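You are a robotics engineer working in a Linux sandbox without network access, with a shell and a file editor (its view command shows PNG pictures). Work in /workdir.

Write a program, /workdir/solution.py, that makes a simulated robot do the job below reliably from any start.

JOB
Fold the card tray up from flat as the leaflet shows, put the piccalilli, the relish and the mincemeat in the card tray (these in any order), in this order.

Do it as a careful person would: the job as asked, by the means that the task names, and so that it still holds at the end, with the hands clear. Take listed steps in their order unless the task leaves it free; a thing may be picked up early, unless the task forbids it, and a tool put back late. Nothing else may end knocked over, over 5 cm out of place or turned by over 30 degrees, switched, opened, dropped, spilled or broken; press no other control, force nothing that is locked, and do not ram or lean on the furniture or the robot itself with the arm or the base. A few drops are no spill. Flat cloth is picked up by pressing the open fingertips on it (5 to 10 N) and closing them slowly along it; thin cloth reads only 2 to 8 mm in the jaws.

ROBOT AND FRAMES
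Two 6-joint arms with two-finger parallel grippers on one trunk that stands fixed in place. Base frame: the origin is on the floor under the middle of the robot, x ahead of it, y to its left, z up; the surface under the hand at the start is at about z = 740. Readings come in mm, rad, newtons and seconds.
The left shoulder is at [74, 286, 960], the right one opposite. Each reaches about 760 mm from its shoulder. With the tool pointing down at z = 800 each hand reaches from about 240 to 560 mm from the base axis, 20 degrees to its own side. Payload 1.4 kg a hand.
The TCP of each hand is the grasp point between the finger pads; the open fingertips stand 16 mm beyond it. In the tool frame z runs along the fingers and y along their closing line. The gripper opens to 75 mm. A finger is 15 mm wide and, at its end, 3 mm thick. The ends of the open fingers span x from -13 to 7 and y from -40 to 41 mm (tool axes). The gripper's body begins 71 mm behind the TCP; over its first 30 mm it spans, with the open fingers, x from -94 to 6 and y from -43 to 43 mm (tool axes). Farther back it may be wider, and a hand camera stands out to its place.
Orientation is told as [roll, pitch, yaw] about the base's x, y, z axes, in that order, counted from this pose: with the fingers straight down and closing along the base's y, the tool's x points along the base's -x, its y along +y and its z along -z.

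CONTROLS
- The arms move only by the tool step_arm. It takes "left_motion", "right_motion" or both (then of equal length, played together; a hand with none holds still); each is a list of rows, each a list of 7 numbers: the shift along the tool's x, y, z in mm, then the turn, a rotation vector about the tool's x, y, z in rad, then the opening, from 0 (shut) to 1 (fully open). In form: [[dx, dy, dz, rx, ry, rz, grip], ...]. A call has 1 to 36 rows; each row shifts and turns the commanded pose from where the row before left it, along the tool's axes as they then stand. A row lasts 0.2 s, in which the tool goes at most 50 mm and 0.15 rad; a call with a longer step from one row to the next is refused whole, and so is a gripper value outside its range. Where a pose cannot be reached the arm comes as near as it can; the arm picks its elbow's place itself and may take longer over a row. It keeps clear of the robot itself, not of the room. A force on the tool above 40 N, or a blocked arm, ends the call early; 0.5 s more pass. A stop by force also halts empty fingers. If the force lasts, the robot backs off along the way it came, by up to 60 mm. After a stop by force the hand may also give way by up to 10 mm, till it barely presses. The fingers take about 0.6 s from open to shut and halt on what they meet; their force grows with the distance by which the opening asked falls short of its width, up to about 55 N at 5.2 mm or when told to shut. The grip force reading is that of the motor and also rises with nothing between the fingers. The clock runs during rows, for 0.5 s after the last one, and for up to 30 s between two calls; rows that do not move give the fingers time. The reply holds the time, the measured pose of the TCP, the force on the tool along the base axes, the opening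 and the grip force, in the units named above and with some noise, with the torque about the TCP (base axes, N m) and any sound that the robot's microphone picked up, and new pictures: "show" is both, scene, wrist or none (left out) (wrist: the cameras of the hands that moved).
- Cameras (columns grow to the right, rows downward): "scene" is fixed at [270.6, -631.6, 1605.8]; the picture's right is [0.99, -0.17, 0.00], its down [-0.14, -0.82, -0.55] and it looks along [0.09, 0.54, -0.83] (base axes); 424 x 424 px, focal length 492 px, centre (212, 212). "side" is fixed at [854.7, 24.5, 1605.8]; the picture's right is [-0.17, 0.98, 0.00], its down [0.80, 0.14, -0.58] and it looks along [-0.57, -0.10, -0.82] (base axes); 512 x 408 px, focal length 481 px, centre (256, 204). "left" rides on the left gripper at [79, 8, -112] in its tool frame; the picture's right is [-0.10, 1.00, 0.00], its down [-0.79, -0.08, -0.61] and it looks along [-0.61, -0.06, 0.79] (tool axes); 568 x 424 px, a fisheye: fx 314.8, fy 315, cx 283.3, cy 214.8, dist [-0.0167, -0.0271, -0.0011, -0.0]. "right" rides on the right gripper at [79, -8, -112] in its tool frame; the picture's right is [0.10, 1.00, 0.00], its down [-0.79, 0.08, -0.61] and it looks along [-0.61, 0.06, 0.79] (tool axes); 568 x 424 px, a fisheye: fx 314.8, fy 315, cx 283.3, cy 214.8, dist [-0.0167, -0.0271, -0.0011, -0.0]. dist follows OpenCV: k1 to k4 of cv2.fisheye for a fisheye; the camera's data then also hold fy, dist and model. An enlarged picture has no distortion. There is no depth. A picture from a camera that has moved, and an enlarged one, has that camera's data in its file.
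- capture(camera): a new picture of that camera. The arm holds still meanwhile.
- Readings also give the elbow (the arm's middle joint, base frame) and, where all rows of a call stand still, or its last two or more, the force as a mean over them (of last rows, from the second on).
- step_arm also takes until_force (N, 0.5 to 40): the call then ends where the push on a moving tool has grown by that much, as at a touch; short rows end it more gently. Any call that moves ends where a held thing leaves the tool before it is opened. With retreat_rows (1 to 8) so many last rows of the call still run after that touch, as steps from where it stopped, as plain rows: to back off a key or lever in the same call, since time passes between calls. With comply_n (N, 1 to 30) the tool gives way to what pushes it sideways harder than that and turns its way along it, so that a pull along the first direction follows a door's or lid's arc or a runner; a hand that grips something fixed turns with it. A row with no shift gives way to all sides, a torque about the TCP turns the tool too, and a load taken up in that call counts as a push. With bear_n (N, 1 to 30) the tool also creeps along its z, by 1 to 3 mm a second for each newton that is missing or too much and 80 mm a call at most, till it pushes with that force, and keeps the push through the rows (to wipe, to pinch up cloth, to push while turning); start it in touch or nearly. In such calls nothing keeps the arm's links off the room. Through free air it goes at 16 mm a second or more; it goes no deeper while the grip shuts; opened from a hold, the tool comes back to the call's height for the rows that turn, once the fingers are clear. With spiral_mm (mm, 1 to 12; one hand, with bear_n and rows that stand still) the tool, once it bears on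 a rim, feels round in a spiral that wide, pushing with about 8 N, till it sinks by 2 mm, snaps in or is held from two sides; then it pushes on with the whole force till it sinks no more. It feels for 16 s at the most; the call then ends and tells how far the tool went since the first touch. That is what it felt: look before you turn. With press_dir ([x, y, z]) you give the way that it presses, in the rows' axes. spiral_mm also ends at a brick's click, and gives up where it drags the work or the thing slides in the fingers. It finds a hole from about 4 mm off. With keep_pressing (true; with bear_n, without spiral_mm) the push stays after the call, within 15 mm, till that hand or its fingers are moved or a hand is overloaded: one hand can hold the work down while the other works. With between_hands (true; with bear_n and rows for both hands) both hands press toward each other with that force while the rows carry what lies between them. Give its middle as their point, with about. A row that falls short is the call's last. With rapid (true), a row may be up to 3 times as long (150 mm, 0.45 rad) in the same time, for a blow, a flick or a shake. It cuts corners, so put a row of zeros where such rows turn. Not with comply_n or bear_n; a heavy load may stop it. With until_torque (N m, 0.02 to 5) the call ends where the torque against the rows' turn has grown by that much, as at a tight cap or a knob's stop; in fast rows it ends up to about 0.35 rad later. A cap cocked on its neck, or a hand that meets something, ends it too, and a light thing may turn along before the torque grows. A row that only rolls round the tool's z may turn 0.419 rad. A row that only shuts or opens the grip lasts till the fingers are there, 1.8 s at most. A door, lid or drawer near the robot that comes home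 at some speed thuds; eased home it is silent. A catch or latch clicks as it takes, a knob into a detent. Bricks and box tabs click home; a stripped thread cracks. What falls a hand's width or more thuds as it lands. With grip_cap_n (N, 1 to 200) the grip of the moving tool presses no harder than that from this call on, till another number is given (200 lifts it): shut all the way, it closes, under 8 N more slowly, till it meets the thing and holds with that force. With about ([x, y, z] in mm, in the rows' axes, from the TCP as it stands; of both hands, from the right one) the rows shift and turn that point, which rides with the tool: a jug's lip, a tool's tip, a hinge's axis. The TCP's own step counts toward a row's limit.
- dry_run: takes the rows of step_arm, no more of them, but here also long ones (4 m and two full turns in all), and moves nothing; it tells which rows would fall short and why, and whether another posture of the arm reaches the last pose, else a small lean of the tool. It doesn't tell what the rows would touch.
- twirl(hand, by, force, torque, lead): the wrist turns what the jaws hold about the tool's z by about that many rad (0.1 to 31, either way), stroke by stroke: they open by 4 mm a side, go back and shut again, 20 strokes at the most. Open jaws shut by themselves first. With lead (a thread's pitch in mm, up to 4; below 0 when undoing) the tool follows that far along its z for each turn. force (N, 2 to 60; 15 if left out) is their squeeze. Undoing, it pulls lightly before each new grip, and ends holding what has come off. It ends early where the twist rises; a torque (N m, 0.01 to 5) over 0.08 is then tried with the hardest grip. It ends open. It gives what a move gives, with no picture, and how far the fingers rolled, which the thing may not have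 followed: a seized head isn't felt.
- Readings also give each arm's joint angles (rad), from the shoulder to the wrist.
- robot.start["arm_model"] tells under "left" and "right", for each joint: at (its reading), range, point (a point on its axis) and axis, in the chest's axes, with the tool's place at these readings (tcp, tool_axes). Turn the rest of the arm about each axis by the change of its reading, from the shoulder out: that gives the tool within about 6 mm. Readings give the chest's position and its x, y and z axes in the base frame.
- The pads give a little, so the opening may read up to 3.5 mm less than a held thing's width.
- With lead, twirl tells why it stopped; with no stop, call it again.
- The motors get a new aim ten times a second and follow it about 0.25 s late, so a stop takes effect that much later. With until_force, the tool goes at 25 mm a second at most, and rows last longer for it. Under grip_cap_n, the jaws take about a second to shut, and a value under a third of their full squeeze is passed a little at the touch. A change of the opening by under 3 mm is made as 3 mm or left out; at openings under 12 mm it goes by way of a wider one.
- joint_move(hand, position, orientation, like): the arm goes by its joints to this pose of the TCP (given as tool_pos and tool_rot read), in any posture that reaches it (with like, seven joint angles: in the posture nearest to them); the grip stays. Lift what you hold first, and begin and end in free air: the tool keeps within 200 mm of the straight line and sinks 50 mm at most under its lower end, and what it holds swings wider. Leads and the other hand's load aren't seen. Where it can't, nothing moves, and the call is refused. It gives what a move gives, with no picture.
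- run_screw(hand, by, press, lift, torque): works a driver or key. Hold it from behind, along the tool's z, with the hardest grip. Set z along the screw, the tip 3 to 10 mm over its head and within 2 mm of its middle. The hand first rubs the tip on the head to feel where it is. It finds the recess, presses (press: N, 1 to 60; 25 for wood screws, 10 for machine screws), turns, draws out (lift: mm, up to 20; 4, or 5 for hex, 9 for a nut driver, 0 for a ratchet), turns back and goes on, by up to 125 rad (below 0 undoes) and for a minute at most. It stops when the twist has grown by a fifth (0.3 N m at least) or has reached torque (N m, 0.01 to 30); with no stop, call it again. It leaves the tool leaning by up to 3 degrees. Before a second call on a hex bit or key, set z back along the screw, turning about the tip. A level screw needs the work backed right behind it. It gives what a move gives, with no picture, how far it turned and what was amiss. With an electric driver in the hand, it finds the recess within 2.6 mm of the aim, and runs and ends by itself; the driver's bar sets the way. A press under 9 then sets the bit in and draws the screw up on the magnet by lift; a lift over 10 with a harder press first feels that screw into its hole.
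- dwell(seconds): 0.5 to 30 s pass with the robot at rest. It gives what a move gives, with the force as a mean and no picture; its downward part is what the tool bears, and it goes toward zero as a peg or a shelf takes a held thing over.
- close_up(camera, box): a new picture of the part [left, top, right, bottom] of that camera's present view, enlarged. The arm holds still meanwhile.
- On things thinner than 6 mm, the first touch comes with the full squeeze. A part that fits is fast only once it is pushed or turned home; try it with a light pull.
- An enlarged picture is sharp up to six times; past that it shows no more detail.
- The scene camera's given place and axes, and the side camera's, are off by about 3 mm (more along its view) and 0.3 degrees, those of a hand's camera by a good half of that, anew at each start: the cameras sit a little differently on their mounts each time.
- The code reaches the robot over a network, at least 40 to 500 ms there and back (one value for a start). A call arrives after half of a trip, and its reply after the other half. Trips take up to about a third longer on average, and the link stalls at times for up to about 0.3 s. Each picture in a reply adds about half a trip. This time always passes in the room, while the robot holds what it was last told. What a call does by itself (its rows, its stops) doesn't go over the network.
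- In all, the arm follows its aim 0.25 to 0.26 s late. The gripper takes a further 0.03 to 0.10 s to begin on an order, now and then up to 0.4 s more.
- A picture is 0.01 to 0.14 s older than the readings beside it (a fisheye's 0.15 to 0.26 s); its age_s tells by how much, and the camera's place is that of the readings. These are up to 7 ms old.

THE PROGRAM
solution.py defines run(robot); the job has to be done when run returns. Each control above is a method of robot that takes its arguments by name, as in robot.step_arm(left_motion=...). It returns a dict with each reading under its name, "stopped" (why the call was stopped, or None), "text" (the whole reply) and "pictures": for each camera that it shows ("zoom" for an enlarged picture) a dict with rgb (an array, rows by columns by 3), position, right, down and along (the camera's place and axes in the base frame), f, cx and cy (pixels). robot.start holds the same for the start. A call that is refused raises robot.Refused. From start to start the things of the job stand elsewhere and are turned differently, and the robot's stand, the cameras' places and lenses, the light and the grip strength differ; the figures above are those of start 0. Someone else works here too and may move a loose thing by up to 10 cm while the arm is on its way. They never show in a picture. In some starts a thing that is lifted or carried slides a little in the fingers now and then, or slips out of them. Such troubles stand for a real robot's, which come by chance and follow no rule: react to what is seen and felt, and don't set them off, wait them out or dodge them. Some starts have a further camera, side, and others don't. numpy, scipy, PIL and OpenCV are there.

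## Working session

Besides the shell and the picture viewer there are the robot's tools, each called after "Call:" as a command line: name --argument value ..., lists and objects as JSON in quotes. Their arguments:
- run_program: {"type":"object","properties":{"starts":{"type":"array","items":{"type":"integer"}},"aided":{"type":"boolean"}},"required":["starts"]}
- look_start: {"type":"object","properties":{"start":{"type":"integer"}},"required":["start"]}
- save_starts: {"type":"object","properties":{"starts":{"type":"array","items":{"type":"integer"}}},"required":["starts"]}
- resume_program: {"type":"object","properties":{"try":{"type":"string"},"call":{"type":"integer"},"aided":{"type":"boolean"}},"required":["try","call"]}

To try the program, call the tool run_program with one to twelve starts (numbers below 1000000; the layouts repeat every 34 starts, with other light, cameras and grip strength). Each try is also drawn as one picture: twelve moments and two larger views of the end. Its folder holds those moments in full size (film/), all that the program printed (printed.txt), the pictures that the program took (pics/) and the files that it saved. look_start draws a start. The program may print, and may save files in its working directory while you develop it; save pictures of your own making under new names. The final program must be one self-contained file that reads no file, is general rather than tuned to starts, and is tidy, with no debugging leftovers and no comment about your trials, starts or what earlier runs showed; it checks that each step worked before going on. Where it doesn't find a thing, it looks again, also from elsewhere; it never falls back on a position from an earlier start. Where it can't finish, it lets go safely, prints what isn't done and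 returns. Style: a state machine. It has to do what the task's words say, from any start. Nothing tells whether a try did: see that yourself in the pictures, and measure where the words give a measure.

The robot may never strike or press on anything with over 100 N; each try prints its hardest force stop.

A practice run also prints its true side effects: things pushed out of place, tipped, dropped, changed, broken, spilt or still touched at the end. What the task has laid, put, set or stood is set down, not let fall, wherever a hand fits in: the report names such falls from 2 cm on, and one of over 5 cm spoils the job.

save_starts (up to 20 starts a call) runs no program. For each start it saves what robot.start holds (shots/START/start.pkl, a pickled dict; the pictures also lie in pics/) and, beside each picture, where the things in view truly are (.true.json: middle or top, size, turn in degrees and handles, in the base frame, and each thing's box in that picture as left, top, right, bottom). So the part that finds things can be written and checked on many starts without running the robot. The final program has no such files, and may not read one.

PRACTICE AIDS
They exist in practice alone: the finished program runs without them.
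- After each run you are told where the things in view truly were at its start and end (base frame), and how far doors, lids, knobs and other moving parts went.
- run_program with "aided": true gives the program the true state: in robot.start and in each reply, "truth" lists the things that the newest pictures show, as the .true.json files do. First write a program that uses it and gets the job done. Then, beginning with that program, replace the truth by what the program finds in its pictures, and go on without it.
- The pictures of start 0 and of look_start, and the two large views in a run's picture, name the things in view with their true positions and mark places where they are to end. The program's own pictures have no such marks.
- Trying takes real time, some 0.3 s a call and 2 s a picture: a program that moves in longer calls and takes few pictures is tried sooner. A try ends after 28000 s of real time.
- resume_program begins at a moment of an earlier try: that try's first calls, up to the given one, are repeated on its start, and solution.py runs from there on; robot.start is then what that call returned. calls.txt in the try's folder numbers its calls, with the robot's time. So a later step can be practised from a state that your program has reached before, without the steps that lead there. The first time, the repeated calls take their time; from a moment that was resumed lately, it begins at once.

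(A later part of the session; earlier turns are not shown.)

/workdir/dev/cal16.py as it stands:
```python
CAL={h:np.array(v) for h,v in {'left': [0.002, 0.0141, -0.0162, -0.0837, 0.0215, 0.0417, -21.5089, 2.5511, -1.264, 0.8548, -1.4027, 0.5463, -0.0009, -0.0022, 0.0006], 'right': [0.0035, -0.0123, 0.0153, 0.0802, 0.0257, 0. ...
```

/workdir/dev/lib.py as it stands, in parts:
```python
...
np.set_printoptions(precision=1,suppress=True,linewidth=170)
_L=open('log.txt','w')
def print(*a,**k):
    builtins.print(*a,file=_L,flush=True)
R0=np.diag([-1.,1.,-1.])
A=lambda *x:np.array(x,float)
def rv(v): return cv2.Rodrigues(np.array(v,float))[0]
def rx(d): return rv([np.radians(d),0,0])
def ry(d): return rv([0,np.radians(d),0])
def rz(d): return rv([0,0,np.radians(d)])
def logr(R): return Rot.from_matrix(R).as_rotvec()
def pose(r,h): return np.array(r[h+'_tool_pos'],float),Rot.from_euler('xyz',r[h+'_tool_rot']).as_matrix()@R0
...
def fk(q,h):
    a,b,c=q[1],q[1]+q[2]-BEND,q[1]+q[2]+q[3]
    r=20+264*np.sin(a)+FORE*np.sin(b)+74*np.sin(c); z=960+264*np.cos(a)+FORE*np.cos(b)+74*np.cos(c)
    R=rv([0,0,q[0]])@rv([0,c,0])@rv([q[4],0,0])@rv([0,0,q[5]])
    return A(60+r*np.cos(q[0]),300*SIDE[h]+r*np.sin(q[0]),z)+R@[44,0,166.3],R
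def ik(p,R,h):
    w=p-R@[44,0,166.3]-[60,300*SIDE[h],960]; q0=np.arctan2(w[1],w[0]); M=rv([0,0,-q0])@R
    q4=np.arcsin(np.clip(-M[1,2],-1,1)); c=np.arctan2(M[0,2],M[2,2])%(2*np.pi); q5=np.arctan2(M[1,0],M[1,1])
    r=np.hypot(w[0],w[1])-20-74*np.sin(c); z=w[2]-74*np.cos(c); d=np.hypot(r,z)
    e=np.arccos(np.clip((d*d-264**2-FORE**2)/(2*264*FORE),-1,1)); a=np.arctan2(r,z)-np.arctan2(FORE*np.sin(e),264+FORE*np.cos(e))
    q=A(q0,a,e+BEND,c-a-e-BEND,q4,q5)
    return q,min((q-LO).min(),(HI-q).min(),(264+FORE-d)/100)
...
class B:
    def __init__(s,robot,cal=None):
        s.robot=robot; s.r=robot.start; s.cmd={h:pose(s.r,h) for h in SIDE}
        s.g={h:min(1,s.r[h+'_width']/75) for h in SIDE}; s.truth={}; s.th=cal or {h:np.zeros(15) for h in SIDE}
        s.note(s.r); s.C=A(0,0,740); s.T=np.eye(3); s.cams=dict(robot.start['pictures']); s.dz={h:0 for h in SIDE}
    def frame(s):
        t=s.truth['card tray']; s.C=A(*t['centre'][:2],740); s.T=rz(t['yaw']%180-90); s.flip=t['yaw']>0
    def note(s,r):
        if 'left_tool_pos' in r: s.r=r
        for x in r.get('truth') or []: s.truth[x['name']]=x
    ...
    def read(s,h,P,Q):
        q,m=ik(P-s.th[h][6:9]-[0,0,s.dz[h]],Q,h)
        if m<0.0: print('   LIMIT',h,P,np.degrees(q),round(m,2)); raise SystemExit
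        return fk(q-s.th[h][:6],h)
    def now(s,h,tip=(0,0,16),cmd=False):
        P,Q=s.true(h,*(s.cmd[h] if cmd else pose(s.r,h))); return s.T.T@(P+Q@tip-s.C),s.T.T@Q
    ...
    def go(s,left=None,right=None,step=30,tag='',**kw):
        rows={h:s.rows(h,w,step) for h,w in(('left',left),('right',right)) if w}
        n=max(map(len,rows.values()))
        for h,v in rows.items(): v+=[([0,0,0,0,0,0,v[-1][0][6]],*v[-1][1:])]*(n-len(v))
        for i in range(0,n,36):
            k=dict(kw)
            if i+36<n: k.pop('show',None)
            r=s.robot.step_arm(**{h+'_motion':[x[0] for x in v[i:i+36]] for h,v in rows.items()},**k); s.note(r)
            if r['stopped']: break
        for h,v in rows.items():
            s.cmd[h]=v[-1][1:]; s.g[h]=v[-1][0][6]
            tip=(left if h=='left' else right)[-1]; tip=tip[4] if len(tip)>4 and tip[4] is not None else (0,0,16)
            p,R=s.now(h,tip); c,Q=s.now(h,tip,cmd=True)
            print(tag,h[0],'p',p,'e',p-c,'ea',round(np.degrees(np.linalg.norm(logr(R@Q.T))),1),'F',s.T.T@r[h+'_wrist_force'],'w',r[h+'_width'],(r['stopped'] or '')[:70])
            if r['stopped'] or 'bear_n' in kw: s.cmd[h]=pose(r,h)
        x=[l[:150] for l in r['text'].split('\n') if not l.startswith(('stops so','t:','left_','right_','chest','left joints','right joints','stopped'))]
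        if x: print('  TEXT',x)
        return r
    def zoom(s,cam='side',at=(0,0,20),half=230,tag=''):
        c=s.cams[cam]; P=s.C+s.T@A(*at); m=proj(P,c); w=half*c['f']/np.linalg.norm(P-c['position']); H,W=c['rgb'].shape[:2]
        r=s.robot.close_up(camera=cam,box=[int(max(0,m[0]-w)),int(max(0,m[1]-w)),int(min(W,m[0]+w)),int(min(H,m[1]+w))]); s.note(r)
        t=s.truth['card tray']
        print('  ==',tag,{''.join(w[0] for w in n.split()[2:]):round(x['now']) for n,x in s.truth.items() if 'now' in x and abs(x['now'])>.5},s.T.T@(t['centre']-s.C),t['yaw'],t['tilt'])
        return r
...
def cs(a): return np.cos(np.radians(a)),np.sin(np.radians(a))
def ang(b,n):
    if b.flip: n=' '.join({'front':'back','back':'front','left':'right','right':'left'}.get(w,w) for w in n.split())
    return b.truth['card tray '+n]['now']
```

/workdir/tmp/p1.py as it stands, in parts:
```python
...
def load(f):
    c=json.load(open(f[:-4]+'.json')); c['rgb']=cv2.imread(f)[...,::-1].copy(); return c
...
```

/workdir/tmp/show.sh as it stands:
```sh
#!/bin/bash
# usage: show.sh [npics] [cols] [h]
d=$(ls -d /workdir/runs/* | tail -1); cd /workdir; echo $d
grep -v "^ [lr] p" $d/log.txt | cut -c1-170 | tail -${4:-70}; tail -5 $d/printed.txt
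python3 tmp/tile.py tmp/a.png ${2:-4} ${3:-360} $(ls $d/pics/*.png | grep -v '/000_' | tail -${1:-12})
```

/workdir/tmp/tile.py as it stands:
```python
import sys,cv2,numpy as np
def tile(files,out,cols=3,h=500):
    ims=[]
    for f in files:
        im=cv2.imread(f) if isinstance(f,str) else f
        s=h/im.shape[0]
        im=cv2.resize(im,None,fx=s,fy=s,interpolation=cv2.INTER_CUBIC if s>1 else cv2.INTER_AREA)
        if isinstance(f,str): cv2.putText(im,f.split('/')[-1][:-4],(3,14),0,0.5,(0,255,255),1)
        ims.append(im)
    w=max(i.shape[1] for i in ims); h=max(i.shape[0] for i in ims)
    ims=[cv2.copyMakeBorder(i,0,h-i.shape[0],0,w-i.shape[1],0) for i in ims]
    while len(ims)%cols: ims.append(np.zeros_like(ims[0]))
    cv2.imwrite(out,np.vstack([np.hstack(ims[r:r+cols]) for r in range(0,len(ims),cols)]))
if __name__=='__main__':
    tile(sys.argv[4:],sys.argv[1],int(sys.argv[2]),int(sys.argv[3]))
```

```bash
cd /workdir; cat > dev/e7.py <<'EOF'
def run(robot):
    b=B(robot,CAL); b.frame(); b.dz={'left':6,'right':7.5}
    h='right'; RB=rz(90)@R0; Y=-20
    G=lambda *w,**k:b.go(**{h:list(w)},**k)
    def Z():
        b.note(robot.capture(camera=h)); return ang(b,'back wall')
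    def st(ph):
        a=Z(); W=b.r[h+'_width']
        print('ph',ph,'wall',a,'lift',round(48.5*cs(a)[1],1),'tipz',round(b.now(h,(0,-W/2,16))[0][2],1),'in',b.now(h,(0,W/2,16))[0],'w',W,'gf',b.r[h+'_grip_force'],'Ty',b.r[h+'_wrist_torque'][1],'F',b.r[h+'_wrist_force'])
        return W
    b.go(left=[((-100,300,220),R0,0)],right=[((70,Y,120),RB,1)])
    for cap,press,lean in((12,13,0),(20,17,0)):
        b.frame(); RB=rx(lean)@rz(90)@R0
        G(((72,Y,20),ry(4)@RB,1,3),((72,Y,-press),None,1,6),(None,None,1,2),tag='touch'); st('t')
        G((None,None,.8,1),(None,None,.8,8),grip_cap_n=cap,tag='shut'); w=st('s')
        if w>63:
            i=A(105-w-1,Y,2-press)
            for ph in(-2,0,3,6,9,12,15,18,21,24,28,32):
                G((i,ry(-ph)@RB,.6,2,(0,w/2,16)),(None,None,None,2))
                W=st(ph)
                if W<48: break
                w=W
        G((None,None,1,4),((70.5,Y,40),RB,1,3)); print('after',Z())
EOF
cat dev/lib.py dev/cal16.py dev/e7.py > solution.py
```

```text
(no output)
```

Call:
run_program --starts '[16]' --aided true

```text
start 16: the program ran to its end; ended at 20 s after 13 calls; force stops 0; side effects: none; picture: runs/016_start16/film.png
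truly, at the start (base frame, mm): card tray middle [423.0, -80.0, 741.0], turned -88.0 degrees; piccalilli middle [611.0, 129.0, 775.0], turned -23.0 degrees; card tray inside top [427.0, -80.0, 743.0], turned -88.0 degrees; relish middle [663.0, -196.0, 775.0], turned 135.0 degrees; mincemeat middle [625.0, 16.0, 775.0], turned 20.0 degrees; card tray right front ear middle [349.0, -217.0, 741.0], turned to 0.0 degrees (shut 90.0, open 0.0); card tray right outer wall middle [428.0, -217.0, 741.0], turned to 0.0 degrees (shut 90.0, open 0.0); card tray right wall top middle [429.0, -244.0, 741.0], turned to -0.0 degrees (shut 90.0, open 0.0); card tray front wall middle [342.0, -83.0, 741.0], turned to -0.0 degrees (shut 90.0, open 0.0); card tray right inner wall middle [431.0, -271.0, 741.0], turned to -0.0 degrees (shut 90.0, open 0.0); card tray right back ear middle [507.0, -211.0, 741.0], turned to -0.0 degrees (shut 90.0, open 0.0); card tray back wall middle [503.0, -76.0, 741.0], turned to -0.0 degrees (shut 90.0, open 0.0); card tray left front ear middle [338.0, 51.0, 741.0], turned to -0.0 degrees (shut 90.0, open 0.0); card tray left outer wall middle [417.0, 58.0, 741.0], turned to 0.0 degrees (shut 90.0, open 0.0); card tray left wall top middle [416.0, 85.0, 741.0], turned to -0.0 degrees (shut 90.0, open 0.0); card tray left inner wall middle [415.0, 112.0, 741.0], turned to -0.0 degrees (shut 90.0, open 0.0)
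truly, at the end (base frame, mm): card tray middle [421.0, -81.0, 741.0], turned -88.0 degrees; piccalilli middle [611.0, 129.0, 775.0], turned -23.0 degrees; card tray inside top [425.0, -81.0, 743.0], turned -88.0 degrees; relish middle [663.0, -196.0, 775.0], turned 135.0 degrees; mincemeat middle [625.0, 16.0, 775.0], turned 20.0 degrees; card tray back wall middle [502.0, -78.0, 742.0], turned to 0.0 degrees (shut 90.0, open 0.0); card tray right back ear middle [506.0, -212.0, 742.0], turned to 0.0 degrees (shut 90.0, open 0.0); card tray right outer wall middle [427.0, -218.0, 742.0], turned to 0.0 degrees (shut 90.0, open 0.0); card tray front wall middle [341.0, -84.0, 742.0], turned to 0.0 degrees (shut 90.0, open 0.0); card tray left back ear middle [495.0, 57.0, 742.0], turned to 0.0 degrees (shut 90.0, open 0.0); card tray right wall top middle [428.0, -246.0, 742.0], turned to -0.0 degrees (shut 90.0, open 0.0); card tray left outer wall middle [416.0, 56.0, 742.0], turned to 0.0 degrees (shut 90.0, open 0.0); card tray right inner wall middle [429.0, -272.0, 742.0], turned to -0.0 degrees (shut 90.0, open 0.0); card tray right front ear middle [348.0, -219.0, 742.0], turned to 0.0 degrees (shut 90.0, open 0.0); card tray left wall top middle [414.0, 84.0, 742.0], turned to -0.0 degrees (shut 90.0, open 0.0); card tray left front ear middle [337.0, 50.0, 742.0], turned to 0.0 degrees (shut 90.0, open 0.0)
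truly, parts that move: card tray right front ear turns from 90 (shut) to 0 (open) degrees: 0 at the start, 0 to 0 on the way, 0 at the end; card tray right outer wall turns from 90 (shut) to 0 (open) degrees: 0 at the start, 0 to 0 on the way, 0 at the end; card tray right wall top turns from 90 (shut) to 0 (open) degrees: -0 at the start, -0 to -0 on the way, -0 at the end; card tray front wall turns from 90 (shut) to 0 (open) degrees: -0 at the start, -0 to -0 on the way, 0 at the end; card tray right inner wall turns from 90 (shut) to 0 (open) degrees: -0 at the start, -0 to -0 on the way, -0 at the end; card tray right back ear turns from 90 (shut) to 0 (open) degrees: -0 at the start, -0 to -0 on the way, 0 at the end; card tray back wall turns from 90 (shut) to 0 (open) degrees: -0 at the start, -0 to 0.1 on the way, 0 at the end; card tray left front ear turns from 90 (shut) to 0 (open) degrees: -0 at the start, -0 to -0 on the way, 0 at the end
```

```bash
cd /workdir; tmp/show.sh 16 5 300
```

```text
/workdir/runs/016_start16
touch r p [ 72.4 -21.    2.5] e [ 0.4 -1.  15.5] ea 1.1 F [-6.9  0.2 20.5] w 74.6 
ph t wall -0.0 lift -0.0 tipz 0.2 in [ 35.2 -20.8   4.8] w 74.6 gf 0.0 Ty -0.55 F [-6.9, 0.0, 20.5]
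shut r p [ 76.8 -20.9   1.9] e [ 4.8 -0.9 14.9] ea 1.6 F [ 3.9  4.4 20.8] w 62.5 
ph s wall 0.1 lift 0.1 tipz 0.5 in [ 45.6 -20.8   3.3] w 62.5 gf 12.5 Ty 0.86 F [3.7, 4.5, 20.8]
after 0.1
touch r p [ 71.8 -21.2   1.2] e [-0.2 -1.2 18.2] ea 1.2 F [-6.2  0.8 25.3] w 74.4 
ph t wall 0.1 lift 0.1 tipz -1.1 in [ 34.7 -21.2   3.5] w 74.4 gf 0.1 Ty -0.69 F [-6.2, 0.6, 25.3]
shut r p [ 74.8 -21.5  -0. ] e [ 2.8 -1.5 17. ] ea 1.6 F [ 1.6  4.2 22.7] w 62.0 
ph s wall 0.0 lift 0.0 tipz -1.6 in [ 43.8 -21.6   1.5] w 62.0 gf 11.4 Ty 0.74 F [1.5, 4.3, 22.7]
after 0.0
```

```bash
cd /workdir; python3 - <<'EOF'
s=open('dev/e7.py').read()
a=s.index("    for cap,press")
s=s[:a]+'''    for cap,press,t0 in((10,14,2.5),(16,18,2.5),(12,14,3.2)):
        b.frame(); RB=rz(90)@R0
        G(((70.5,Y,20),ry(t0)@RB,1,3),((70.5,Y,-press),None,1,6),(None,None,1,2),tag='touch'); st('t')
        G((None,None,.5,1),(None,None,.5,8),grip_cap_n=cap,tag='shut'); w=st('s')
        if w>56:
            i=b.now(h,(0,w/2,16))[0]; i[1]=Y; i[2]=1-press
            for ph in(-1.5,-.5,1,3,6,9,12,15,18,21,24,28,32):
                G((i,ry(-ph)@RB,.5,3,(0,w/2,16)),(None,None,None,2))
                W=st(ph)
                if W<42: break
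                w=W
        G((None,None,1,4),((70.5,Y,40),RB,1,3)); print('after',Z())
'''
open('dev/e7.py','w').write(s)
EOF
cat dev/lib.py dev/cal16.py dev/e7.py > solution.py
```

```text
(no output)
```

Call:
run_program --starts '[16]' --aided true

```text
start 16: the program ran to its end; ended at 86 s after 67 calls; force stops 0; side effects: none; picture: runs/017_start16/film.png
truly, at the start (base frame, mm): card tray middle [423.0, -80.0, 741.0], turned -88.0 degrees; piccalilli middle [611.0, 129.0, 775.0], turned -23.0 degrees; card tray inside top [427.0, -80.0, 743.0], turned -88.0 degrees; relish middle [663.0, -196.0, 775.0], turned 135.0 degrees; mincemeat middle [625.0, 16.0, 775.0], turned 20.0 degrees; card tray right front ear middle [349.0, -217.0, 741.0], turned to 0.0 degrees (shut 90.0, open 0.0); card tray right outer wall middle [428.0, -217.0, 741.0], turned to 0.0 degrees (shut 90.0, open 0.0); card tray right wall top middle [429.0, -244.0, 741.0], turned to -0.0 degrees (shut 90.0, open 0.0); card tray front wall middle [342.0, -83.0, 741.0], turned to -0.0 degrees (shut 90.0, open 0.0); card tray right inner wall middle [431.0, -271.0, 741.0], turned to -0.0 degrees (shut 90.0, open 0.0); card tray right back ear middle [507.0, -211.0, 741.0], turned to -0.0 degrees (shut 90.0, open 0.0); card tray back wall middle [503.0, -76.0, 741.0], turned to -0.0 degrees (shut 90.0, open 0.0); card tray left front ear middle [338.0, 51.0, 741.0], turned to -0.0 degrees (shut 90.0, open 0.0); card tray left outer wall middle [417.0, 58.0, 741.0], turned to 0.0 degrees (shut 90.0, open 0.0); card tray left wall top middle [416.0, 85.0, 741.0], turned to -0.0 degrees (shut 90.0, open 0.0); card tray left inner wall middle [415.0, 112.0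, 741.0], turned to -0.0 degrees (shut 90.0, open 0.0)
truly, at the end (base frame, mm): card tray middle [438.0, -81.0, 741.0], turned -87.0 degrees; piccalilli middle [611.0, 129.0, 775.0], turned -23.0 degrees; card tray inside top [442.0, -81.0, 743.0], turned -87.0 degrees; relish middle [663.0, -196.0, 775.0], turned 135.0 degrees; mincemeat middle [625.0, 16.0, 775.0], turned 20.0 degrees; card tray back wall middle [518.0, -77.0, 747.0], turned to 13.0 degrees (shut 90.0, open 0.0); card tray right back ear middle [523.0, -212.0, 747.0], turned to 0.0 degrees (shut 90.0, open 0.0); card tray right outer wall middle [444.0, -218.0, 742.0], turned to 0.0 degrees (shut 90.0, open 0.0); card tray front wall middle [357.0, -85.0, 742.0], turned to 0.0 degrees (shut 90.0, open 0.0); card tray left back ear middle [510.0, 57.0, 747.0], turned to 0.0 degrees (shut 90.0, open 0.0); card tray right wall top middle [446.0, -246.0, 742.0], turned to 0.0 degrees (shut 90.0, open 0.0); card tray left outer wall middle [431.0, 56.0, 742.0], turned to 0.0 degrees (shut 90.0, open 0.0); card tray right front ear middle [365.0, -219.0, 742.0], turned to 0.0 degrees (shut 90.0, open 0.0); card tray right inner wall middle [447.0, -273.0, 742.0], turned to 0.0 degrees (shut 90.0, open 0.0); card tray left wall top middle [430.0, 84.0, 742.0], turned to -0.0 degrees (shut 90.0, open 0.0); card tray left front ear middle [352.0, 49.0, 742.0], turned to 0.0 degrees (shut 90.0, open 0.0)
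truly, parts that move: card tray right front ear turns from 90 (shut) to 0 (open) degrees: 0 at the start, 0 to 0 on the way, 0 at the end; card tray right outer wall turns from 90 (shut) to 0 (open) degrees: 0 at the start, 0 to 0.1 on the way, 0 at the end; card tray right wall top turns from 90 (shut) to 0 (open) degrees: -0 at the start, -0 to -0 on the way, 0 at the end; card tray front wall turns from 90 (shut) to 0 (open) degrees: -0 at the start, -0 to -0 on the way, 0 at the end; card tray right inner wall turns from 90 (shut) to 0 (open) degrees: -0 at the start, -0 to -0 on the way, 0 at the end; card tray right back ear turns from 90 (shut) to 0 (open) degrees: -0 at the start, -0 to -0 on the way, 0 at the end; card tray back wall turns from 90 (shut) to 0 (open) degrees: -0 at the start, -0 to 34.1 on the way, 13 at the end; card tray left front ear turns from 90 (shut) to 0 (open) degrees: -0 at the start, -0 to -0 on the way, 0 at the end
```

```bash
cd /workdir; tmp/show.sh 16 5 300 | cut -c1-110
```

```text
/workdir/runs/017_start16
touch r p [ 70.8 -21.1   1.6] e [ 0.3 -1.1 15.6] ea 1.0 F [-5.9  0.9 21.4] w 74.6 
ph t wall -0.0 lift -0.0 tipz 0.0 in [ 33.5 -20.9   3.2] w 74.6 gf 0.0 Ty -0.5 F [-5.9, 0.7, 21.4]
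shut r p [ 70.7 -21.2   1.4] e [ 0.2 -1.2 15.4] ea 0.8 F [ 2.5  3.7 23. ] w 72.2 
ph s wall 0.1 lift 0.1 tipz -0.0 in [ 34.6 -21.2   2.7] w 72.2 gf 10.9 Ty 1.02 F [2.4, 3.8, 23.0]
ph -1.5 wall 1.1 lift 0.9 tipz 0.7 in [ 34.6 -21.3   2.6] w 71.9 gf 10.6 Ty 1.13 F [3.5, 2.5, 22.6]
ph -0.5 wall 3.0 lift 2.5 tipz 1.8 in [ 34.2 -21.6   2.4] w 71.9 gf 10.5 Ty 1.19 F [2.2, 2.8, 23.8]
ph 1 wall 4.8 lift 4.1 tipz 3.0 in [ 33.8 -21.7   2.1] w 71.9 gf 10.0 Ty 1.28 F [3.0, 4.4, 24.1]
ph 3 wall 8.0 lift 6.7 tipz 6.1 in [ 34.  -21.5   2.4] w 71.7 gf 9.0 Ty 1.36 F [0.3, 2.4, 25.7]
ph 6 wall 12.2 lift 10.2 tipz 9.2 in [ 33.3 -21.9   2.1] w 71.5 gf 7.3 Ty 1.45 F [1.3, 2.6, 25.3]
ph 9 wall 0.0 lift 0.0 tipz 7.5 in [ 39.5 -23.2   3.2] w 37.8 gf 1.1 Ty 0.84 F [-4.0, 5.7, 24.9]
after 0.0
touch r p [ 70.8 -21.8   0.3] e [ 0.3 -1.8 18.3] ea 1.2 F [-2.8  1.9 25.8] w 74.4 
ph t wall 0.0 lift 0.0 tipz -1.2 in [ 33.6 -21.7   1.8] w 74.4 gf 0.0 Ty 0.35 F [-2.9, 1.8, 25.8]
shut r p [ 69.9 -22.3  -0.3] e [-0.6 -2.3 17.7] ea 1.3 F [ 1.3  1.9 24.4] w 71.5 
ph s wall 0.0 lift 0.0 tipz -1.9 in [ 34.2 -22.2   1.3] w 71.5 gf 13.2 Ty 0.97 F [1.2, 1.9, 24.4]
ph -1.5 wall 1.5 lift 1.3 tipz -0.8 in [ 33.6 -22.3   1. ] w 71.3 gf 13.2 Ty 1.32 F [4.0, 3.6, 26.3]
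ph -0.5 wall 2.6 lift 2.2 tipz 0.1 in [ 33.8 -22.6   1.1] w 71.3 gf 12.7 Ty 1.35 F [3.5, 3.3, 25.9]
ph 1 wall 4.9 lift 4.1 tipz 1.8 in [ 33.5 -22.7   1. ] w 71.3 gf 12.9 Ty 1.42 F [3.4, 2.9, 26.6]
ph 3 wall 7.5 lift 6.3 tipz 4.2 in [ 33.4 -23.    1.2] w 71.1 gf 14.9 Ty 1.45 F [2.4, 3.7, 27.0]
ph 6 wall 12.4 lift 10.4 tipz 8.0 in [ 33.1 -23.    0.9] w 70.6 gf 12.8 Ty 1.65 F [1.5, 3.5, 28.2]
ph 9 wall 16.2 lift 13.5 tipz 11.2 in [ 32.9 -23.4   0.8] w 70.2 gf 13.9 Ty 1.71 F [-0.6, 3.6, 30.4]
ph 12 wall 1.1 lift 0.9 tipz 8.6 in [ 39.6 -24.1   2.1] w 38.1 gf 0.9 Ty 0.89 F [-9.7, 3.5, 30.1]
after 1.1
touch r p [ 71.1 -22.7   1.7] e [ 0.6 -2.7 15.7] ea 1.3 F [-3.4  1.9 21.9] w 74.1 
ph t wall 1.1 lift 0.9 tipz -0.2 in [ 34.1 -22.8   3.5] w 74.1 gf 0.0 Ty -0.51 F [-3.5, 1.8, 21.9]
shut r p [ 73.1 -22.9   1.4] e [ 2.6 -2.9 15.4] ea 1.5 F [-0.4  2.6 21.7] w 68.0 
ph s wall 1.1 lift 0.9 tipz 0.0 in [ 39.1 -23.1   2.8] w 68.0 gf 10.4 Ty 0.43 F [-0.5, 2.6, 21.7]
ph -1.5 wall 2.4 lift 2.0 tipz 0.5 in [ 38.6 -23.2   2.3] w 67.8 gf 9.3 Ty 1.05 F [2.8, 3.1, 22.7]
ph -0.5 wall 3.3 lift 2.8 tipz 1.8 in [ 38.9 -23.2   2.8] w 67.8 gf 9.4 Ty 1.07 F [3.1, 4.5, 21.6]
ph 1 wall 5.6 lift 4.7 tipz 3.2 in [ 38.1 -23.3   2.3] w 67.8 gf 9.2 Ty 1.23 F [2.5, 3.7, 22.7]
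ph 3 wall 8.6 lift 7.3 tipz 6.1 in [ 38.6 -23.3   2.6] w 67.5 gf 8.5 Ty 1.12 F [-1.5, -0.3, 25.0]
ph 6 wall 12.9 lift 10.8 tipz 9.1 in [ 37.7 -23.6   2.4] w 67.1 gf 14.2 Ty 1.38 F [1.7, 3.1, 24.8]
ph 9 wall 17.1 lift 14.3 tipz 13.0 in [ 37.6 -23.9   2.8] w 66.9 gf 13.0 Ty 1.47 F [0.0, 2.7, 25.9]
ph 12 wall 21.3 lift 17.6 tipz 15.4 in [ 37.2 -24.2   2. ] w 66.4 gf 10.3 Ty 1.59 F [-1.3, 3.6, 27.5]
ph 15 wall 25.3 lift 20.7 tipz 18.5 in [ 37.5 -24.5   2. ] w 66.0 gf 8.3 Ty 1.57 F [-2.9, 3.1, 28.9]
ph 18 wall 30.3 lift 24.5 tipz 22.4 in [ 37.7 -24.6   2.2] w 65.1 gf 12.5 Ty 1.62 F [-5.9, 3.3, 30.5]
ph 21 wall 34.1 lift 27.2 tipz 25.1 in [ 37.4 -24.9   2.1] w 64.5 gf 9.2 Ty 1.63 F [-6.5, 3.1, 31.3]
ph 24 wall 13.0 lift 10.9 tipz 20.6 in [ 48.6 -24.5   4.1] w 40.0 gf 0.1 Ty 0.74 F [-11.6, 0.4, 24.4]
after 13.0
```

```bash
cd /workdir
python3 - <<'EOF'
s=open('dev/lib.py').read()
s=s.replace("s.robot=robot; s.r=robot.start; s.cmd","s.robot=robot; s.r=robot.start; res=s.r.get('t',1)>0\n        if res: s.r=robot.dwell(seconds=.5)\n        s.cmd")
s=s.replace("s.cams=dict(robot.start['pictures']);","s.cams=dict(robot.start['pictures']);")
s=s.replace("    def frame(s):","""        if res:
            for c in('scene','side'): r=robot.capture(camera=c); s.note(r); s.cams.update(r['pictures'])
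    def frame(s):""")
open('dev/lib.py','w').write(s)
EOF
tail -4 runs/017_start16/calls.txt | cut -c1-150
cat > dev/e8.py <<'EOF'
def run(robot):
    b=B(robot,CAL); b.frame(); b.dz={'left':6,'right':7.5}
    h='right'; RB=rz(90)@R0; Y=-20
    G=lambda *w,**k:b.go(**{h:list(w)},**k)
    def st(ph):
        b.note(robot.capture(camera=h)); a=ang(b,'back wall'); W=b.r[h+'_width']; t=b.truth['card tray']
        print('ph',ph,'wall',a,'w',W,'gf',b.r[h+'_grip_force'],'Ty',b.r[h+'_wrist_torque'][1],'F',b.r[h+'_wrist_force'],b.T.T@(t['centre']-b.C),t['tilt'])
        return a
    press=14
    G(((70.5,Y,20),ry(2)@RB,1,3),((70.5,Y,-press),None,1,6),(None,None,1,2),tag='touch')
    G((None,None,.5,1),(None,None,.5,8),grip_cap_n=14,tag='shut'); st('s'); w=b.r[h+'_width']
    i=b.now(h,(0,w/2,16))[0]; i[1]=Y; i[2]=1-press
    for ph in(10,20,30,38):
        G((i,ry(-ph)@RB,.3,8,(0,w/2,16)),(None,None,None,2)); st(ph); w=b.r[h+'_width']
    G((None,None,1,4),((70.5,Y,60),RB,1,3)); a=st('rel'); b.frame()
    G(((70.5,Y,20),RB,1,3),((70.5,Y,-press),None,1,6),(None,None,1,2),tag='touch')
    for w in(65,55,45,35,28):
        G(((33+w/2,Y,-press),RB,w/75,5),(None,None,None,2),grip_cap_n=25); st(w)
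    G(((70.5,Y,-press),RB,1,5),((70.5,Y,20),None,1,3)); a=st('rel'); b.frame()
    for top in(100,115,130,140):
        def at(a,g): c,s=cs(a); return((56.5+22*c+1.5*s,Y,3+22*s-1.5*c-2),ry(90-a)@RB,g,1)
        a=max(a,80)
        G(at(a,.6)); G((None,None,0,1),grip_cap_n=25)
        G(*[at(x,0) for x in np.linspace(a,top,10)],(None,None,0,2),tag='bend'); st(top)
        G(*[at(x,0) for x in np.linspace(top,top-25,5)]); G((None,None,.7,2),at(90,.7),(None,None,.7,2)); a=st('rel'); b.frame()
    robot.dwell(seconds=30); st('wait'); b.zoom('scene',(60,0,20),130)
EOF
cat dev/lib.py dev/cal16.py dev/e8.py > solution.py
```

```text
64 83.8 s step_arm
65 83.8 s capture
66 86.1 s step_arm
67 86.2 s capture
```

Call:
resume_program --try "017_start16" --call 66 --aided true

```text
start 16: the program ran to its end; ended at 231 s after 60 calls; force stops 0; side effects: none; picture: runs/018_start16/film.png
truly, at the start (base frame, mm): card tray middle [423.0, -80.0, 741.0], turned -88.0 degrees; piccalilli middle [611.0, 129.0, 775.0], turned -23.0 degrees; card tray inside top [427.0, -80.0, 743.0], turned -88.0 degrees; relish middle [663.0, -196.0, 775.0], turned 135.0 degrees; mincemeat middle [625.0, 16.0, 775.0], turned 20.0 degrees; card tray right front ear middle [349.0, -217.0, 741.0], turned to 0.0 degrees (shut 90.0, open 0.0); card tray right outer wall middle [428.0, -217.0, 741.0], turned to 0.0 degrees (shut 90.0, open 0.0); card tray right wall top middle [429.0, -244.0, 741.0], turned to -0.0 degrees (shut 90.0, open 0.0); card tray front wall middle [342.0, -83.0, 741.0], turned to -0.0 degrees (shut 90.0, open 0.0); card tray right inner wall middle [431.0, -271.0, 741.0], turned to -0.0 degrees (shut 90.0, open 0.0); card tray right back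 ear middle [507.0, -211.0, 741.0], turned to -0.0 degrees (shut 90.0, open 0.0); card tray back wall middle [503.0, -76.0, 741.0], turned to -0.0 degrees (shut 90.0, open 0.0); card tray left front ear middle [338.0, 51.0, 741.0], turned to -0.0 degrees (shut 90.0, open 0.0); card tray left outer wall middle [417.0, 58.0, 741.0], turned to 0.0 degrees (shut 90.0, open 0.0); card tray left wall top middle [416.0, 85.0, 741.0], turned to -0.0 degrees (shut 90.0, open 0.0); card tray left inner wall middle [415.0, 112.0, 741.0], turned to -0.0 degrees (shut 90.0, open 0.0)
truly, at the end (base frame, mm): card tray middle [352.0, -89.0, 741.0], turned -91.0 degrees; piccalilli middle [611.0, 129.0, 775.0], turned -23.0 degrees; card tray inside top [356.0, -89.0, 743.0], turned -91.0 degrees; relish middle [663.0, -196.0, 775.0], turned 135.0 degrees; mincemeat middle [625.0, 16.0, 775.0], turned 20.0 degrees; card tray back wall middle [431.0, -90.0, 749.0], turned to 19.1 degrees (shut 90.0, open 0.0); card tray right back ear middle [428.0, -224.0, 749.0], turned to 0.1 degrees (shut 90.0, open 0.0); card tray right outer wall middle [350.0, -227.0, 742.0], turned to 0.2 degrees (shut 90.0, open 0.0); card tray front wall middle [271.0, -88.0, 741.0], turned to -0.1 degrees (shut 90.0, open 0.0); card tray left back ear middle [432.0, 44.0, 749.0], turned to 0.1 degrees (shut 90.0, open 0.0); card tray right wall top middle [350.0, -254.0, 742.0], turned to -0.0 degrees (shut 90.0, open 0.0); card tray left outer wall middle [354.0, 48.0, 742.0], turned to 0.2 degrees (shut 90.0, open 0.0); card tray right front ear middle [271.0, -222.0, 741.0], turned to -0.1 degrees (shut 90.0, open 0.0); card tray right inner wall middle [350.0, -281.0, 742.0], turned to -0.0 degrees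 (shut 90.0, open 0.0); card tray left wall top middle [354.0, 76.0, 742.0], turned to -0.1 degrees (shut 90.0, open 0.0); card tray left front ear middle [275.0, 46.0, 741.0], turned to 0.0 degrees (shut 90.0, open 0.0)
truly, parts that move: card tray right front ear turns from 90 (shut) to 0 (open) degrees: 0 at the start, -0.1 to 0.1 on the way, -0.1 at the end; card tray right outer wall turns from 90 (shut) to 0 (open) degrees: 0 at the start, 0 to 0.3 on the way, 0.2 at the end; card tray right wall top turns from 90 (shut) to 0 (open) degrees: -0 at the start, -0 to -0 on the way, -0 at the end; card tray front wall turns from 90 (shut) to 0 (open) degrees: -0 at the start, -0.1 to -0 on the way, -0.1 at the end; card tray right inner wall turns from 90 (shut) to 0 (open) degrees: -0 at the start, -0 to -0 on the way, -0 at the end; card tray right back ear turns from 90 (shut) to 0 (open) degrees: -0 at the start, -0 to 0.1 on the way, 0.1 at the end; card tray back wall turns from 90 (shut) to 0 (open) degrees: -0 at the start, -0 to 47.6 on the way, 19.1 at the end; card tray left front ear turns from 90 (shut) to 0 (open) degrees: -0 at the start, -0 to 0.2 on the way, 0 at the end
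```

```bash
cd /workdir; tmp/show.sh 15 5 300 | cut -c1-130
```

```text
/workdir/runs/018_start16
touch r p [ 69.4 -21.3   1.2] e [-1.1 -1.3 15.2] ea 0.8 F [ 2.9  2.7 23.1] w 74.6 
shut r p [ 68.9 -21.4   1.4] e [-1.6 -1.4 15.4] ea 0.8 F [-1.4  1.7 22.8] w 72.6 
ph s wall 13.0 w 72.6 gf 14.7 Ty 0.96 F [-1.5, 1.6, 22.8] [0. 0. 1.] 0
ph 10 wall 31.6 w 70.4 gf 10.0 Ty 1.41 F [-2.6, 2.2, 27.6] [0. 0. 1.] 0
ph 20 wall 47.6 w 65.6 gf 8.5 Ty 1.56 F [-6.4, 3.7, 32.1] [0. 0. 1.] 0
ph 30 wall 36.0 w 43.6 gf 8.2 Ty 0.59 F [-4.9, 1.8, 16.9] [-5.9  1.3  2. ] 0
ph 38 wall 46.3 w 43.3 gf 14.8 Ty 0.54 F [-2.2, -0.2, 15.9] [-6.   0.3  1. ] 0
ph rel wall 23.9 w 75.0 gf 0.0 Ty -0.07 F [-5.4, -2.6, -0.9] [-16.    0.8   1. ] 0
touch r p [ 69.5 -23.1   1.7] e [-1.  -3.1 15.7] ea 1.2 F [ 0.5  1.1 26. ] w 74.8 
ph 65 wall 25.4 w 67.1 gf 11.3 Ty 1.15 F [3.4, 2.7, 26.1] [0. 0. 1.] 0
ph 55 wall 28.5 w 56.5 gf 8.8 Ty 1.04 F [3.7, 3.2, 25.9] [-3.   0.2  1. ] 0
ph 45 wall 30.0 w 47.3 gf 10.7 Ty 0.91 F [3.6, 3.0, 25.6] [-5.   0.3  1. ] 0
ph 35 wall 31.6 w 40.9 gf 25.9 Ty 0.79 F [2.4, 1.8, 26.1] [-6.   0.3  2. ] 0
ph 28 wall 32.6 w 40.7 gf 24.4 Ty 0.83 F [2.5, 1.6, 26.0] [-7.   0.4  2. ] 0
ph rel wall 25.7 w 75.0 gf 0.1 Ty -0.06 F [4.7, 2.6, -3.3] [-9.  -0.5  1. ] 0
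bend r p [ 54.6 -23.1  27.7] e [ 0.5 -3.1  4.8] ea 0.7 F [ 1.9  1.5 10.8] w 12.5 
ph 100 wall 40.8 w 12.5 gf 28.1 Ty 0.62 F [1.8, 1.6, 10.8] [-34.1  -0.2   1. ] 0
ph rel wall 20.0 w 53.0 gf 0.2 Ty 0.07 F [7.4, 3.7, -1.9] [-52.2  -3.3   1. ] 0
bend r p [ 50.2 -18.6  22.5] e [1.6 1.4 0.9] ea 1.0 F [ 2.5  2.3 -1.7] w 0.0 
ph 115 wall 19.1 w 0.0 gf 31.6 Ty 0.04 F [2.5, 2.3, -1.7] [-9.  -0.8  1. ] 0
ph rel wall 19.1 w 51.9 gf 0.1 Ty 0.01 F [2.0, 1.7, 0.3] [-9.  -0.8  1. ] 0
bend r p [ 45.5 -19.3  20.9] e [2.  0.7 2.1] ea 0.8 F [1.3 0.9 0.6] w 0.0 
ph 130 wall 19.1 w 0.0 gf 29.6 Ty 0.11 F [1.3, 0.9, 0.6] [0. 0. 1.] 0
ph rel wall 19.1 w 53.0 gf 0.1 Ty -0.03 F [-4.3, -2.2, 1.6] [0. 0. 1.] 0
bend r p [ 42.  -18.   19.1] e [1.4 2.  2.9] ea 1.0 F [-0.6  0.4  3.1] w 0.0 
ph 140 wall 19.1 w 0.0 gf 30.5 Ty 0.06 F [-0.6, 0.4, 3.1] [0. 0. 1.] 0
ph rel wall 19.1 w 51.9 gf 0.0 Ty -0.06 F [-2.1, -0.5, 1.8] [0. 0. 1.] 0
ph wait wall 19.1 w 51.9 gf 0.0 Ty -0.06 F [-2.1, -0.5, 1.8] [0. 0. 1.] 0
  ==  {'bw': 19} [0. 0. 1.] -91.0 0
```

```bash
cd /workdir
python3 - <<'EOF'
s=open('dev/lib.py').read()
s=s.replace("            if r['stopped'] or 'bear_n' in kw:","            REC.append((h,tag,s.cmd[h],{k:r[h+'_'+k] for k in('joint angles','wrist_force','wrist_torque','tool_pos','tool_rot','width')})); pickle.dump(REC,open('rec.pkl','wb'))\n            if r['stopped'] or 'bear_n' in kw:")
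s=s.replace("R0=np.diag","REC=[]\nR0=np.diag",1)
open('dev/lib.py','w').write(s)
EOF
cat > dev/e9.py <<'EOF'
def run(robot):
    b=B(robot,CAL); b.frame(); b.dz={'left':6,'right':7.5}
    h='right'; Y=-20
    G=lambda *w,**k:b.go(**{h:list(w)},**k)
    G(((0,Y,100),None,0))
    for RB in (R0,ry(-25)@R0,rx(20)@rz(60)@R0):
        G(((-10,Y,60),RB,0),((-10,Y,15),RB,0,3),(None,None,0,2))
        for z in(3,0,-4,-8,-14,-8,-14): G(((-10,Y,z),RB,0,3),(None,None,0,2),tag='z')
        for d in((15,0),(-15,0),(0,0),(0,15),(0,-15),(0,0)): G(((-10+d[0],Y+d[1],-14),RB,0,4),(None,None,0,2),tag='xy')
        for Q in(rx(6),rx(-6),ry(6),ry(-6),rz(8),rz(-8)): G(((-10,Y,-14),Q@RB,0,4),(None,None,0,2),tag='rot')
        G(((-10,Y,60),RB,0,3))
EOF
cat dev/lib.py dev/cal16.py dev/e9.py > solution.py; tail -3 runs/018_start16/calls.txt
```

```text
124 231.0 s dwell
125 231.1 s capture
126 231.2 s close_up
```

Call:
resume_program --try "017_start16" --call 66 --aided true

```text
start 16: the program ran to its end; ended at 193 s after 67 calls; force stops 24, the hardest at 65 N; side effects: none; picture: runs/019_start16/film.png
truly, at the start (base frame, mm): card tray middle [423.0, -80.0, 741.0], turned -88.0 degrees; piccalilli middle [611.0, 129.0, 775.0], turned -23.0 degrees; card tray inside top [427.0, -80.0, 743.0], turned -88.0 degrees; relish middle [663.0, -196.0, 775.0], turned 135.0 degrees; mincemeat middle [625.0, 16.0, 775.0], turned 20.0 degrees; card tray right front ear middle [349.0, -217.0, 741.0], turned to 0.0 degrees (shut 90.0, open 0.0); card tray right outer wall middle [428.0, -217.0, 741.0], turned to 0.0 degrees (shut 90.0, open 0.0); card tray right wall top middle [429.0, -244.0, 741.0], turned to -0.0 degrees (shut 90.0, open 0.0); card tray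 front wall middle [342.0, -83.0, 741.0], turned to -0.0 degrees (shut 90.0, open 0.0); card tray right inner wall middle [431.0, -271.0, 741.0], turned to -0.0 degrees (shut 90.0, open 0.0); card tray right back ear middle [507.0, -211.0, 741.0], turned to -0.0 degrees (shut 90.0, open 0.0); card tray back wall middle [503.0, -76.0, 741.0], turned to -0.0 degrees (shut 90.0, open 0.0); card tray left front ear middle [338.0, 51.0, 741.0], turned to -0.0 degrees (shut 90.0, open 0.0); card tray left outer wall middle [417.0, 58.0, 741.0], turned to 0.0 degrees (shut 90.0, open 0.0); card tray left wall top middle [416.0, 85.0, 741.0], turned to -0.0 degrees (shut 90.0, open 0.0); card tray left inner wall middle [415.0, 112.0, 741.0], turned to -0.0 degrees (shut 90.0, open 0.0)
truly, at the end (base frame, mm): card tray middle [438.0, -81.0, 741.0], turned -87.0 degrees; piccalilli middle [611.0, 129.0, 775.0], turned -23.0 degrees; card tray inside top [442.0, -81.0, 743.0], turned -87.0 degrees; relish middle [663.0, -196.0, 775.0], turned 135.0 degrees; mincemeat middle [625.0, 16.0, 775.0], turned 20.0 degrees; card tray front wall middle [357.0, -85.0, 742.0], turned to 0.0 degrees (shut 90.0, open 0.0); card tray back wall middle [518.0, -77.0, 747.0], turned to 13.0 degrees (shut 90.0, open 0.0); card tray right outer wall middle [444.0, -218.0, 742.0], turned to 0.0 degrees (shut 90.0, open 0.0); card tray right front ear middle [365.0, -219.0, 742.0], turned to 0.0 degrees (shut 90.0, open 0.0); card tray right wall top middle [445.0, -246.0, 742.0], turned to -0.0 degrees (shut 90.0, open 0.0); card tray right back ear middle [522.0, -212.0, 747.0], turned to 0.0 degrees (shut 90.0, open 0.0); card tray right inner wall middle [447.0, -272.0, 742.0], turned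 to -0.0 degrees (shut 90.0, open 0.0); card tray left outer wall middle [431.0, 56.0, 742.0], turned to 0.0 degrees (shut 90.0, open 0.0); card tray left front ear middle [352.0, 50.0, 742.0], turned to 0.0 degrees (shut 90.0, open 0.0); card tray left back ear middle [510.0, 57.0, 747.0], turned to 0.0 degrees (shut 90.0, open 0.0); card tray left wall top middle [430.0, 84.0, 742.0], turned to -0.0 degrees (shut 90.0, open 0.0)
truly, parts that move: card tray right front ear turns from 90 (shut) to 0 (open) degrees: 0 at the start, 0 to 0 on the way, 0 at the end; card tray right outer wall turns from 90 (shut) to 0 (open) degrees: 0 at the start, 0 to 0 on the way, 0 at the end; card tray right wall top turns from 90 (shut) to 0 (open) degrees: -0 at the start, -0 to -0 on the way, -0 at the end; card tray front wall turns from 90 (shut) to 0 (open) degrees: -0 at the start, -0 to -0 on the way, 0 at the end; card tray right inner wall turns from 90 (shut) to 0 (open) degrees: -0 at the start, -0 to -0 on the way, -0 at the end; card tray right back ear turns from 90 (shut) to 0 (open) degrees: -0 at the start, -0 to -0 on the way, 0 at the end; card tray back wall turns from 90 (shut) to 0 (open) degrees: -0 at the start, -0 to 13 on the way, 13 at the end; card tray left front ear turns from 90 (shut) to 0 (open) degrees: -0 at the start, -0 to -0 on the way, 0 at the end
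```

```bash
cd /workdir; cat > tmp/comp.py <<'EOF'
exec(open('dev/lib.py').read().replace("_L=open('log.txt','w')","import sys;_L=sys.stdout"))
import sys,glob
np.set_printoptions(precision=2)
d=sorted(glob.glob('runs/*'))[-1]
rec=pickle.load(open(d+'/rec.pkl','rb'))
def jac(q,h):
    p,R=fk(q,h); J=np.zeros((6,6))
    for i in range(6):
        e=np.zeros(6);e[i]=1e-5;p1,R1=fk(q+e,h);J[:3,i]=(p1-p)/1e-5/1000;J[3:,i]=logr(R1@R.T)/1e-5
    return J
D=[];T=[];tags=[]
for h,tag,cmd,r in rec:
    p,R=pose({h+'_'+k:v for k,v in r.items()},h)
    q=ik(p,R,h)[0]; qc=ik(*cmd,h)[0]
    W=np.r_[r['wrist_force'],r['wrist_torque']]
    D.append(q-qc);T.append(jac(q,h).T@W);tags.append(tag)
D=np.array(D);T=np.array(T)
for i in range(6):
    k,c=np.polyfit(D[:,i],T[:,i],1); print(i,'k',round(k,1),'c',round(c,2),'res',np.std(T[:,i]-k*D[:,i]-c).round(3),'range',np.degrees([D[:,i].min(),D[:,i].max()]),T[:,i].min().round(2),T[:,i].max().round(2))
for t,a,b in list(zip(tags,D,T))[:22]: print(t,np.degrees(a),b)
EOF
python3 tmp/comp.py; head -22 $(ls -d runs/* | tail -1)/log.txt | cut -c1-100
```

```text
0 k 28.9 c -0.27 res 0.808 range [-1.65  1.87] -2.58 1.06
1 k 32.0 c -6.36 res 3.803 range [-4.36  2.07] -13.85 1.26
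2 k 0.4 c -3.05 res 2.255 range [-9.49  1.26] -7.37 1.95
3 k 0.8 c 0.5 res 0.491 range [-1.26 14.5 ] -0.58 1.58
4 k 6.4 c -0.08 res 0.194 range [-4.27  3.09] -1.08 0.65
5 k 3.4 c 0.06 res 0.152 range [-7.62  2.75] -0.23 0.47
 [-0.1   0.34 -0.25  0.39 -0.31 -0.34] [ 0.11  0.66  1.54  1.12 -0.08  0.14]
 [-0.14  0.02 -0.04  0.47 -0.18 -0.3 ] [-0.09  0.53  1.95  1.56  0.03 -0.13]
z [-0.11 -0.14 -0.35  0.89 -0.15 -0.27] [-0.11 -1.13  0.06  0.65  0.05 -0.08]
z [-0.05 -0.43 -0.37  1.16 -0.14 -0.33] [ 0.3  -2.91 -0.56  0.97 -0.17 -0.01]
z [-0.15 -0.76 -0.56  1.83 -0.33 -0.31] [-0.28 -5.53 -1.99  1.06 -0.11 -0.07]
z [-0.1  -1.08 -0.79  2.47 -0.43 -0.37] [-0.49 -8.3  -4.5   0.19 -0.12  0.01]
z [-0.14 -1.56 -0.81  3.44 -0.64 -0.4 ] [ -0.62 -10.07  -4.81   0.82  -0.16  -0.01]
z [-0.16 -1.1  -0.68  2.39 -0.68 -0.31] [-0.43 -8.78 -5.1  -0.09 -0.2   0.03]
z [-0.19 -1.47 -0.93  3.63 -0.7  -0.33] [ -0.22 -10.94  -5.65   0.53  -0.39   0.06]
xy [-0.04 -1.56 -0.34  5.29 -1.55 -0.09] [-0.17 -9.38 -3.66  1.58 -0.39 -0.03]
xy [-0.42 -1.46 -1.2   1.35 -0.01 -0.76] [ -1.81 -12.13  -7.16  -0.33   0.08  -0.05]
xy [-0.15 -1.54 -0.7   3.36 -0.65 -0.29] [ -0.39 -10.99  -5.14   0.97  -0.28   0.01]
xy [-0.47 -1.57 -0.7   4.47  1.93 -0.91] [ -2.57 -10.75  -4.81   1.15   0.65  -0.23]
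xy [-0.07 -1.35 -1.02  2.59 -3.82  0.05] [  1.06 -10.99  -6.05   0.13  -1.08   0.17]
xy [-0.28 -1.47 -0.88  3.49 -1.22 -0.41] [ -1.1  -10.6   -4.86   1.04  -0.21  -0.03]
rot [-0.27 -1.48 -0.82  3.61 -1.1  -0.31] [ -1.08 -11.49  -6.48  -0.02  -0.53   0.13]
rot [-0.23 -1.43 -0.95  3.52 -1.04 -0.42] [ -0.34 -10.68  -5.08   0.9   -0.1   -0.03]
rot [-0.12 -1.33 -1.03  3.45 -0.83 -0.45] [ -0.6  -10.19  -4.66   1.14  -0.29   0.01]
rot [-0.31 -1.64 -0.79  3.68 -1.32 -0.46] [ -0.81 -11.61  -5.94   0.39  -0.25  -0.04]
rot [-0.3  -1.35 -1.06  3.71 -1.14  0.52] [ -0.71 -10.66  -5.15   0.84  -0.12   0.13]
rot [-0.34 -1.5  -0.74  3.22 -1.67 -1.45] [ -0.63 -11.37  -5.92   0.44  -0.4   -0.14]
 [-0.33  0.63 -0.55  0.37 -0.72 -0.03] [-0.14  0.6   1.84  1.46  0.04 -0.1 ]
 r p [ -0.8 -20.3  98.7] e [-0.8 -0.3 -1.3] ea 0.6 F [-4.3 -2.  -0.4] w 53.9 
 r p [-11.6 -21.3  15.4] e [-1.6 -1.3  0.4] ea 0.5 F [-5.6 -3.   1.7] w 0.0 
z r p [-10.9 -20.9   5.7] e [-0.9 -0.9  2.7] ea 0.5 F [-1.9 -1.3  4. ] w 0.0 
z r p [-10.9 -20.6   4.9] e [-0.9 -0.6  4.9] ea 0.5 F [-3.1 -0.7  8.9] w 0.0 
z r p [-11.3 -20.8   4.1] e [-1.3 -0.8  8.1] ea 0.6 F [-1.8 -1.7 15.4] w 0.0 
z r p [-11.6 -20.3   3.5] e [-1.6 -0.3 11.5] ea 0.8 F [ 2.5 -0.1 20.3] w 0.0 
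z r p [-13.8 -20.8   1.4] e [-3.8 -0.8 15.4] ea 1.3 F [ 0.9 -1.3 25.8] w 0.0 
z r p [-12.  -20.    3.2] e [-2.   0.  11.2] ea 0.9 F [ 3.7  0.6 20.9] w 0.0 
z r p [-14.  -21.    1.4] e [-4.  -1.  15.4] ea 1.4 F [ 2.1  0.4 27.3] w 0.0 
xy r p [-10.7 -21.7   2.5] e [-15.7  -1.7  16.5] ea 3.7 F [-2.  -1.5 25. ] w 0.0 
xy r p [-16.3 -19.8  -0.2] e [ 8.7  0.2 13.8] ea 1.4 F [ 6.1 -1.9 29.2] w 0.0 
xy r p [-14.2 -20.9   0.9] e [-4.2 -0.9 14.9] ea 1.3 F [ 0.4 -0.9 28.3] w 0.0 
xy r p [-14.1 -18.1   1.5] e [ -4.1 -13.1  15.5] ea 3.0 F [ 1.8 -5.9 27.7] w 0.0 
xy r p [-13.6 -23.8   1.2] e [-3.6 11.2 15.2] ea 3.8 F [ 2.1  3.5 26.9] w 0.0 
xy r p [-14.1 -20.    1.3] e [-4.1 -0.  15.3] ea 1.7 F [ 0.7 -2.6 27.5] w 0.0 
rot r p [-14.6 -20.3   1. ] e [-4.6 -0.3 15. ] ea 1.7 F [ 4.4 -0.9 28.1] w 0.0 
rot r p [-14.1 -20.3   1.6] e [-4.1 -0.3 15.6] ea 1.6 F [ 0.9 -0.3 26.7] w 0.0 
rot r p [-13.5 -19.9   2. ] e [-3.5  0.1 16. ] ea 1.4 F [ 1.2 -1.1 25.4] w 0.0 
rot r p [-15.  -20.4   0.8] e [-5.  -0.4 14.8] ea 1.8 F [ 1.3 -1.7 30.2] w 0.0 
rot r p [-14.3 -19.8   1.2] e [-4.3  0.2 15.2] ea 1.9 F [ 1.3 -1.  27.1] w 0.0 
rot r p [-14.3 -19.6   1. ] e [-4.3  0.4 15. ] ea 2.2 F [ 2.7 -0.9 28.3] w 0.0 
 r p [-10.  -20.   58.2] e [ 0.  -0.  -1.8] ea 0.9 F [-5.3 -2.9  0.7] w 0.0 
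```

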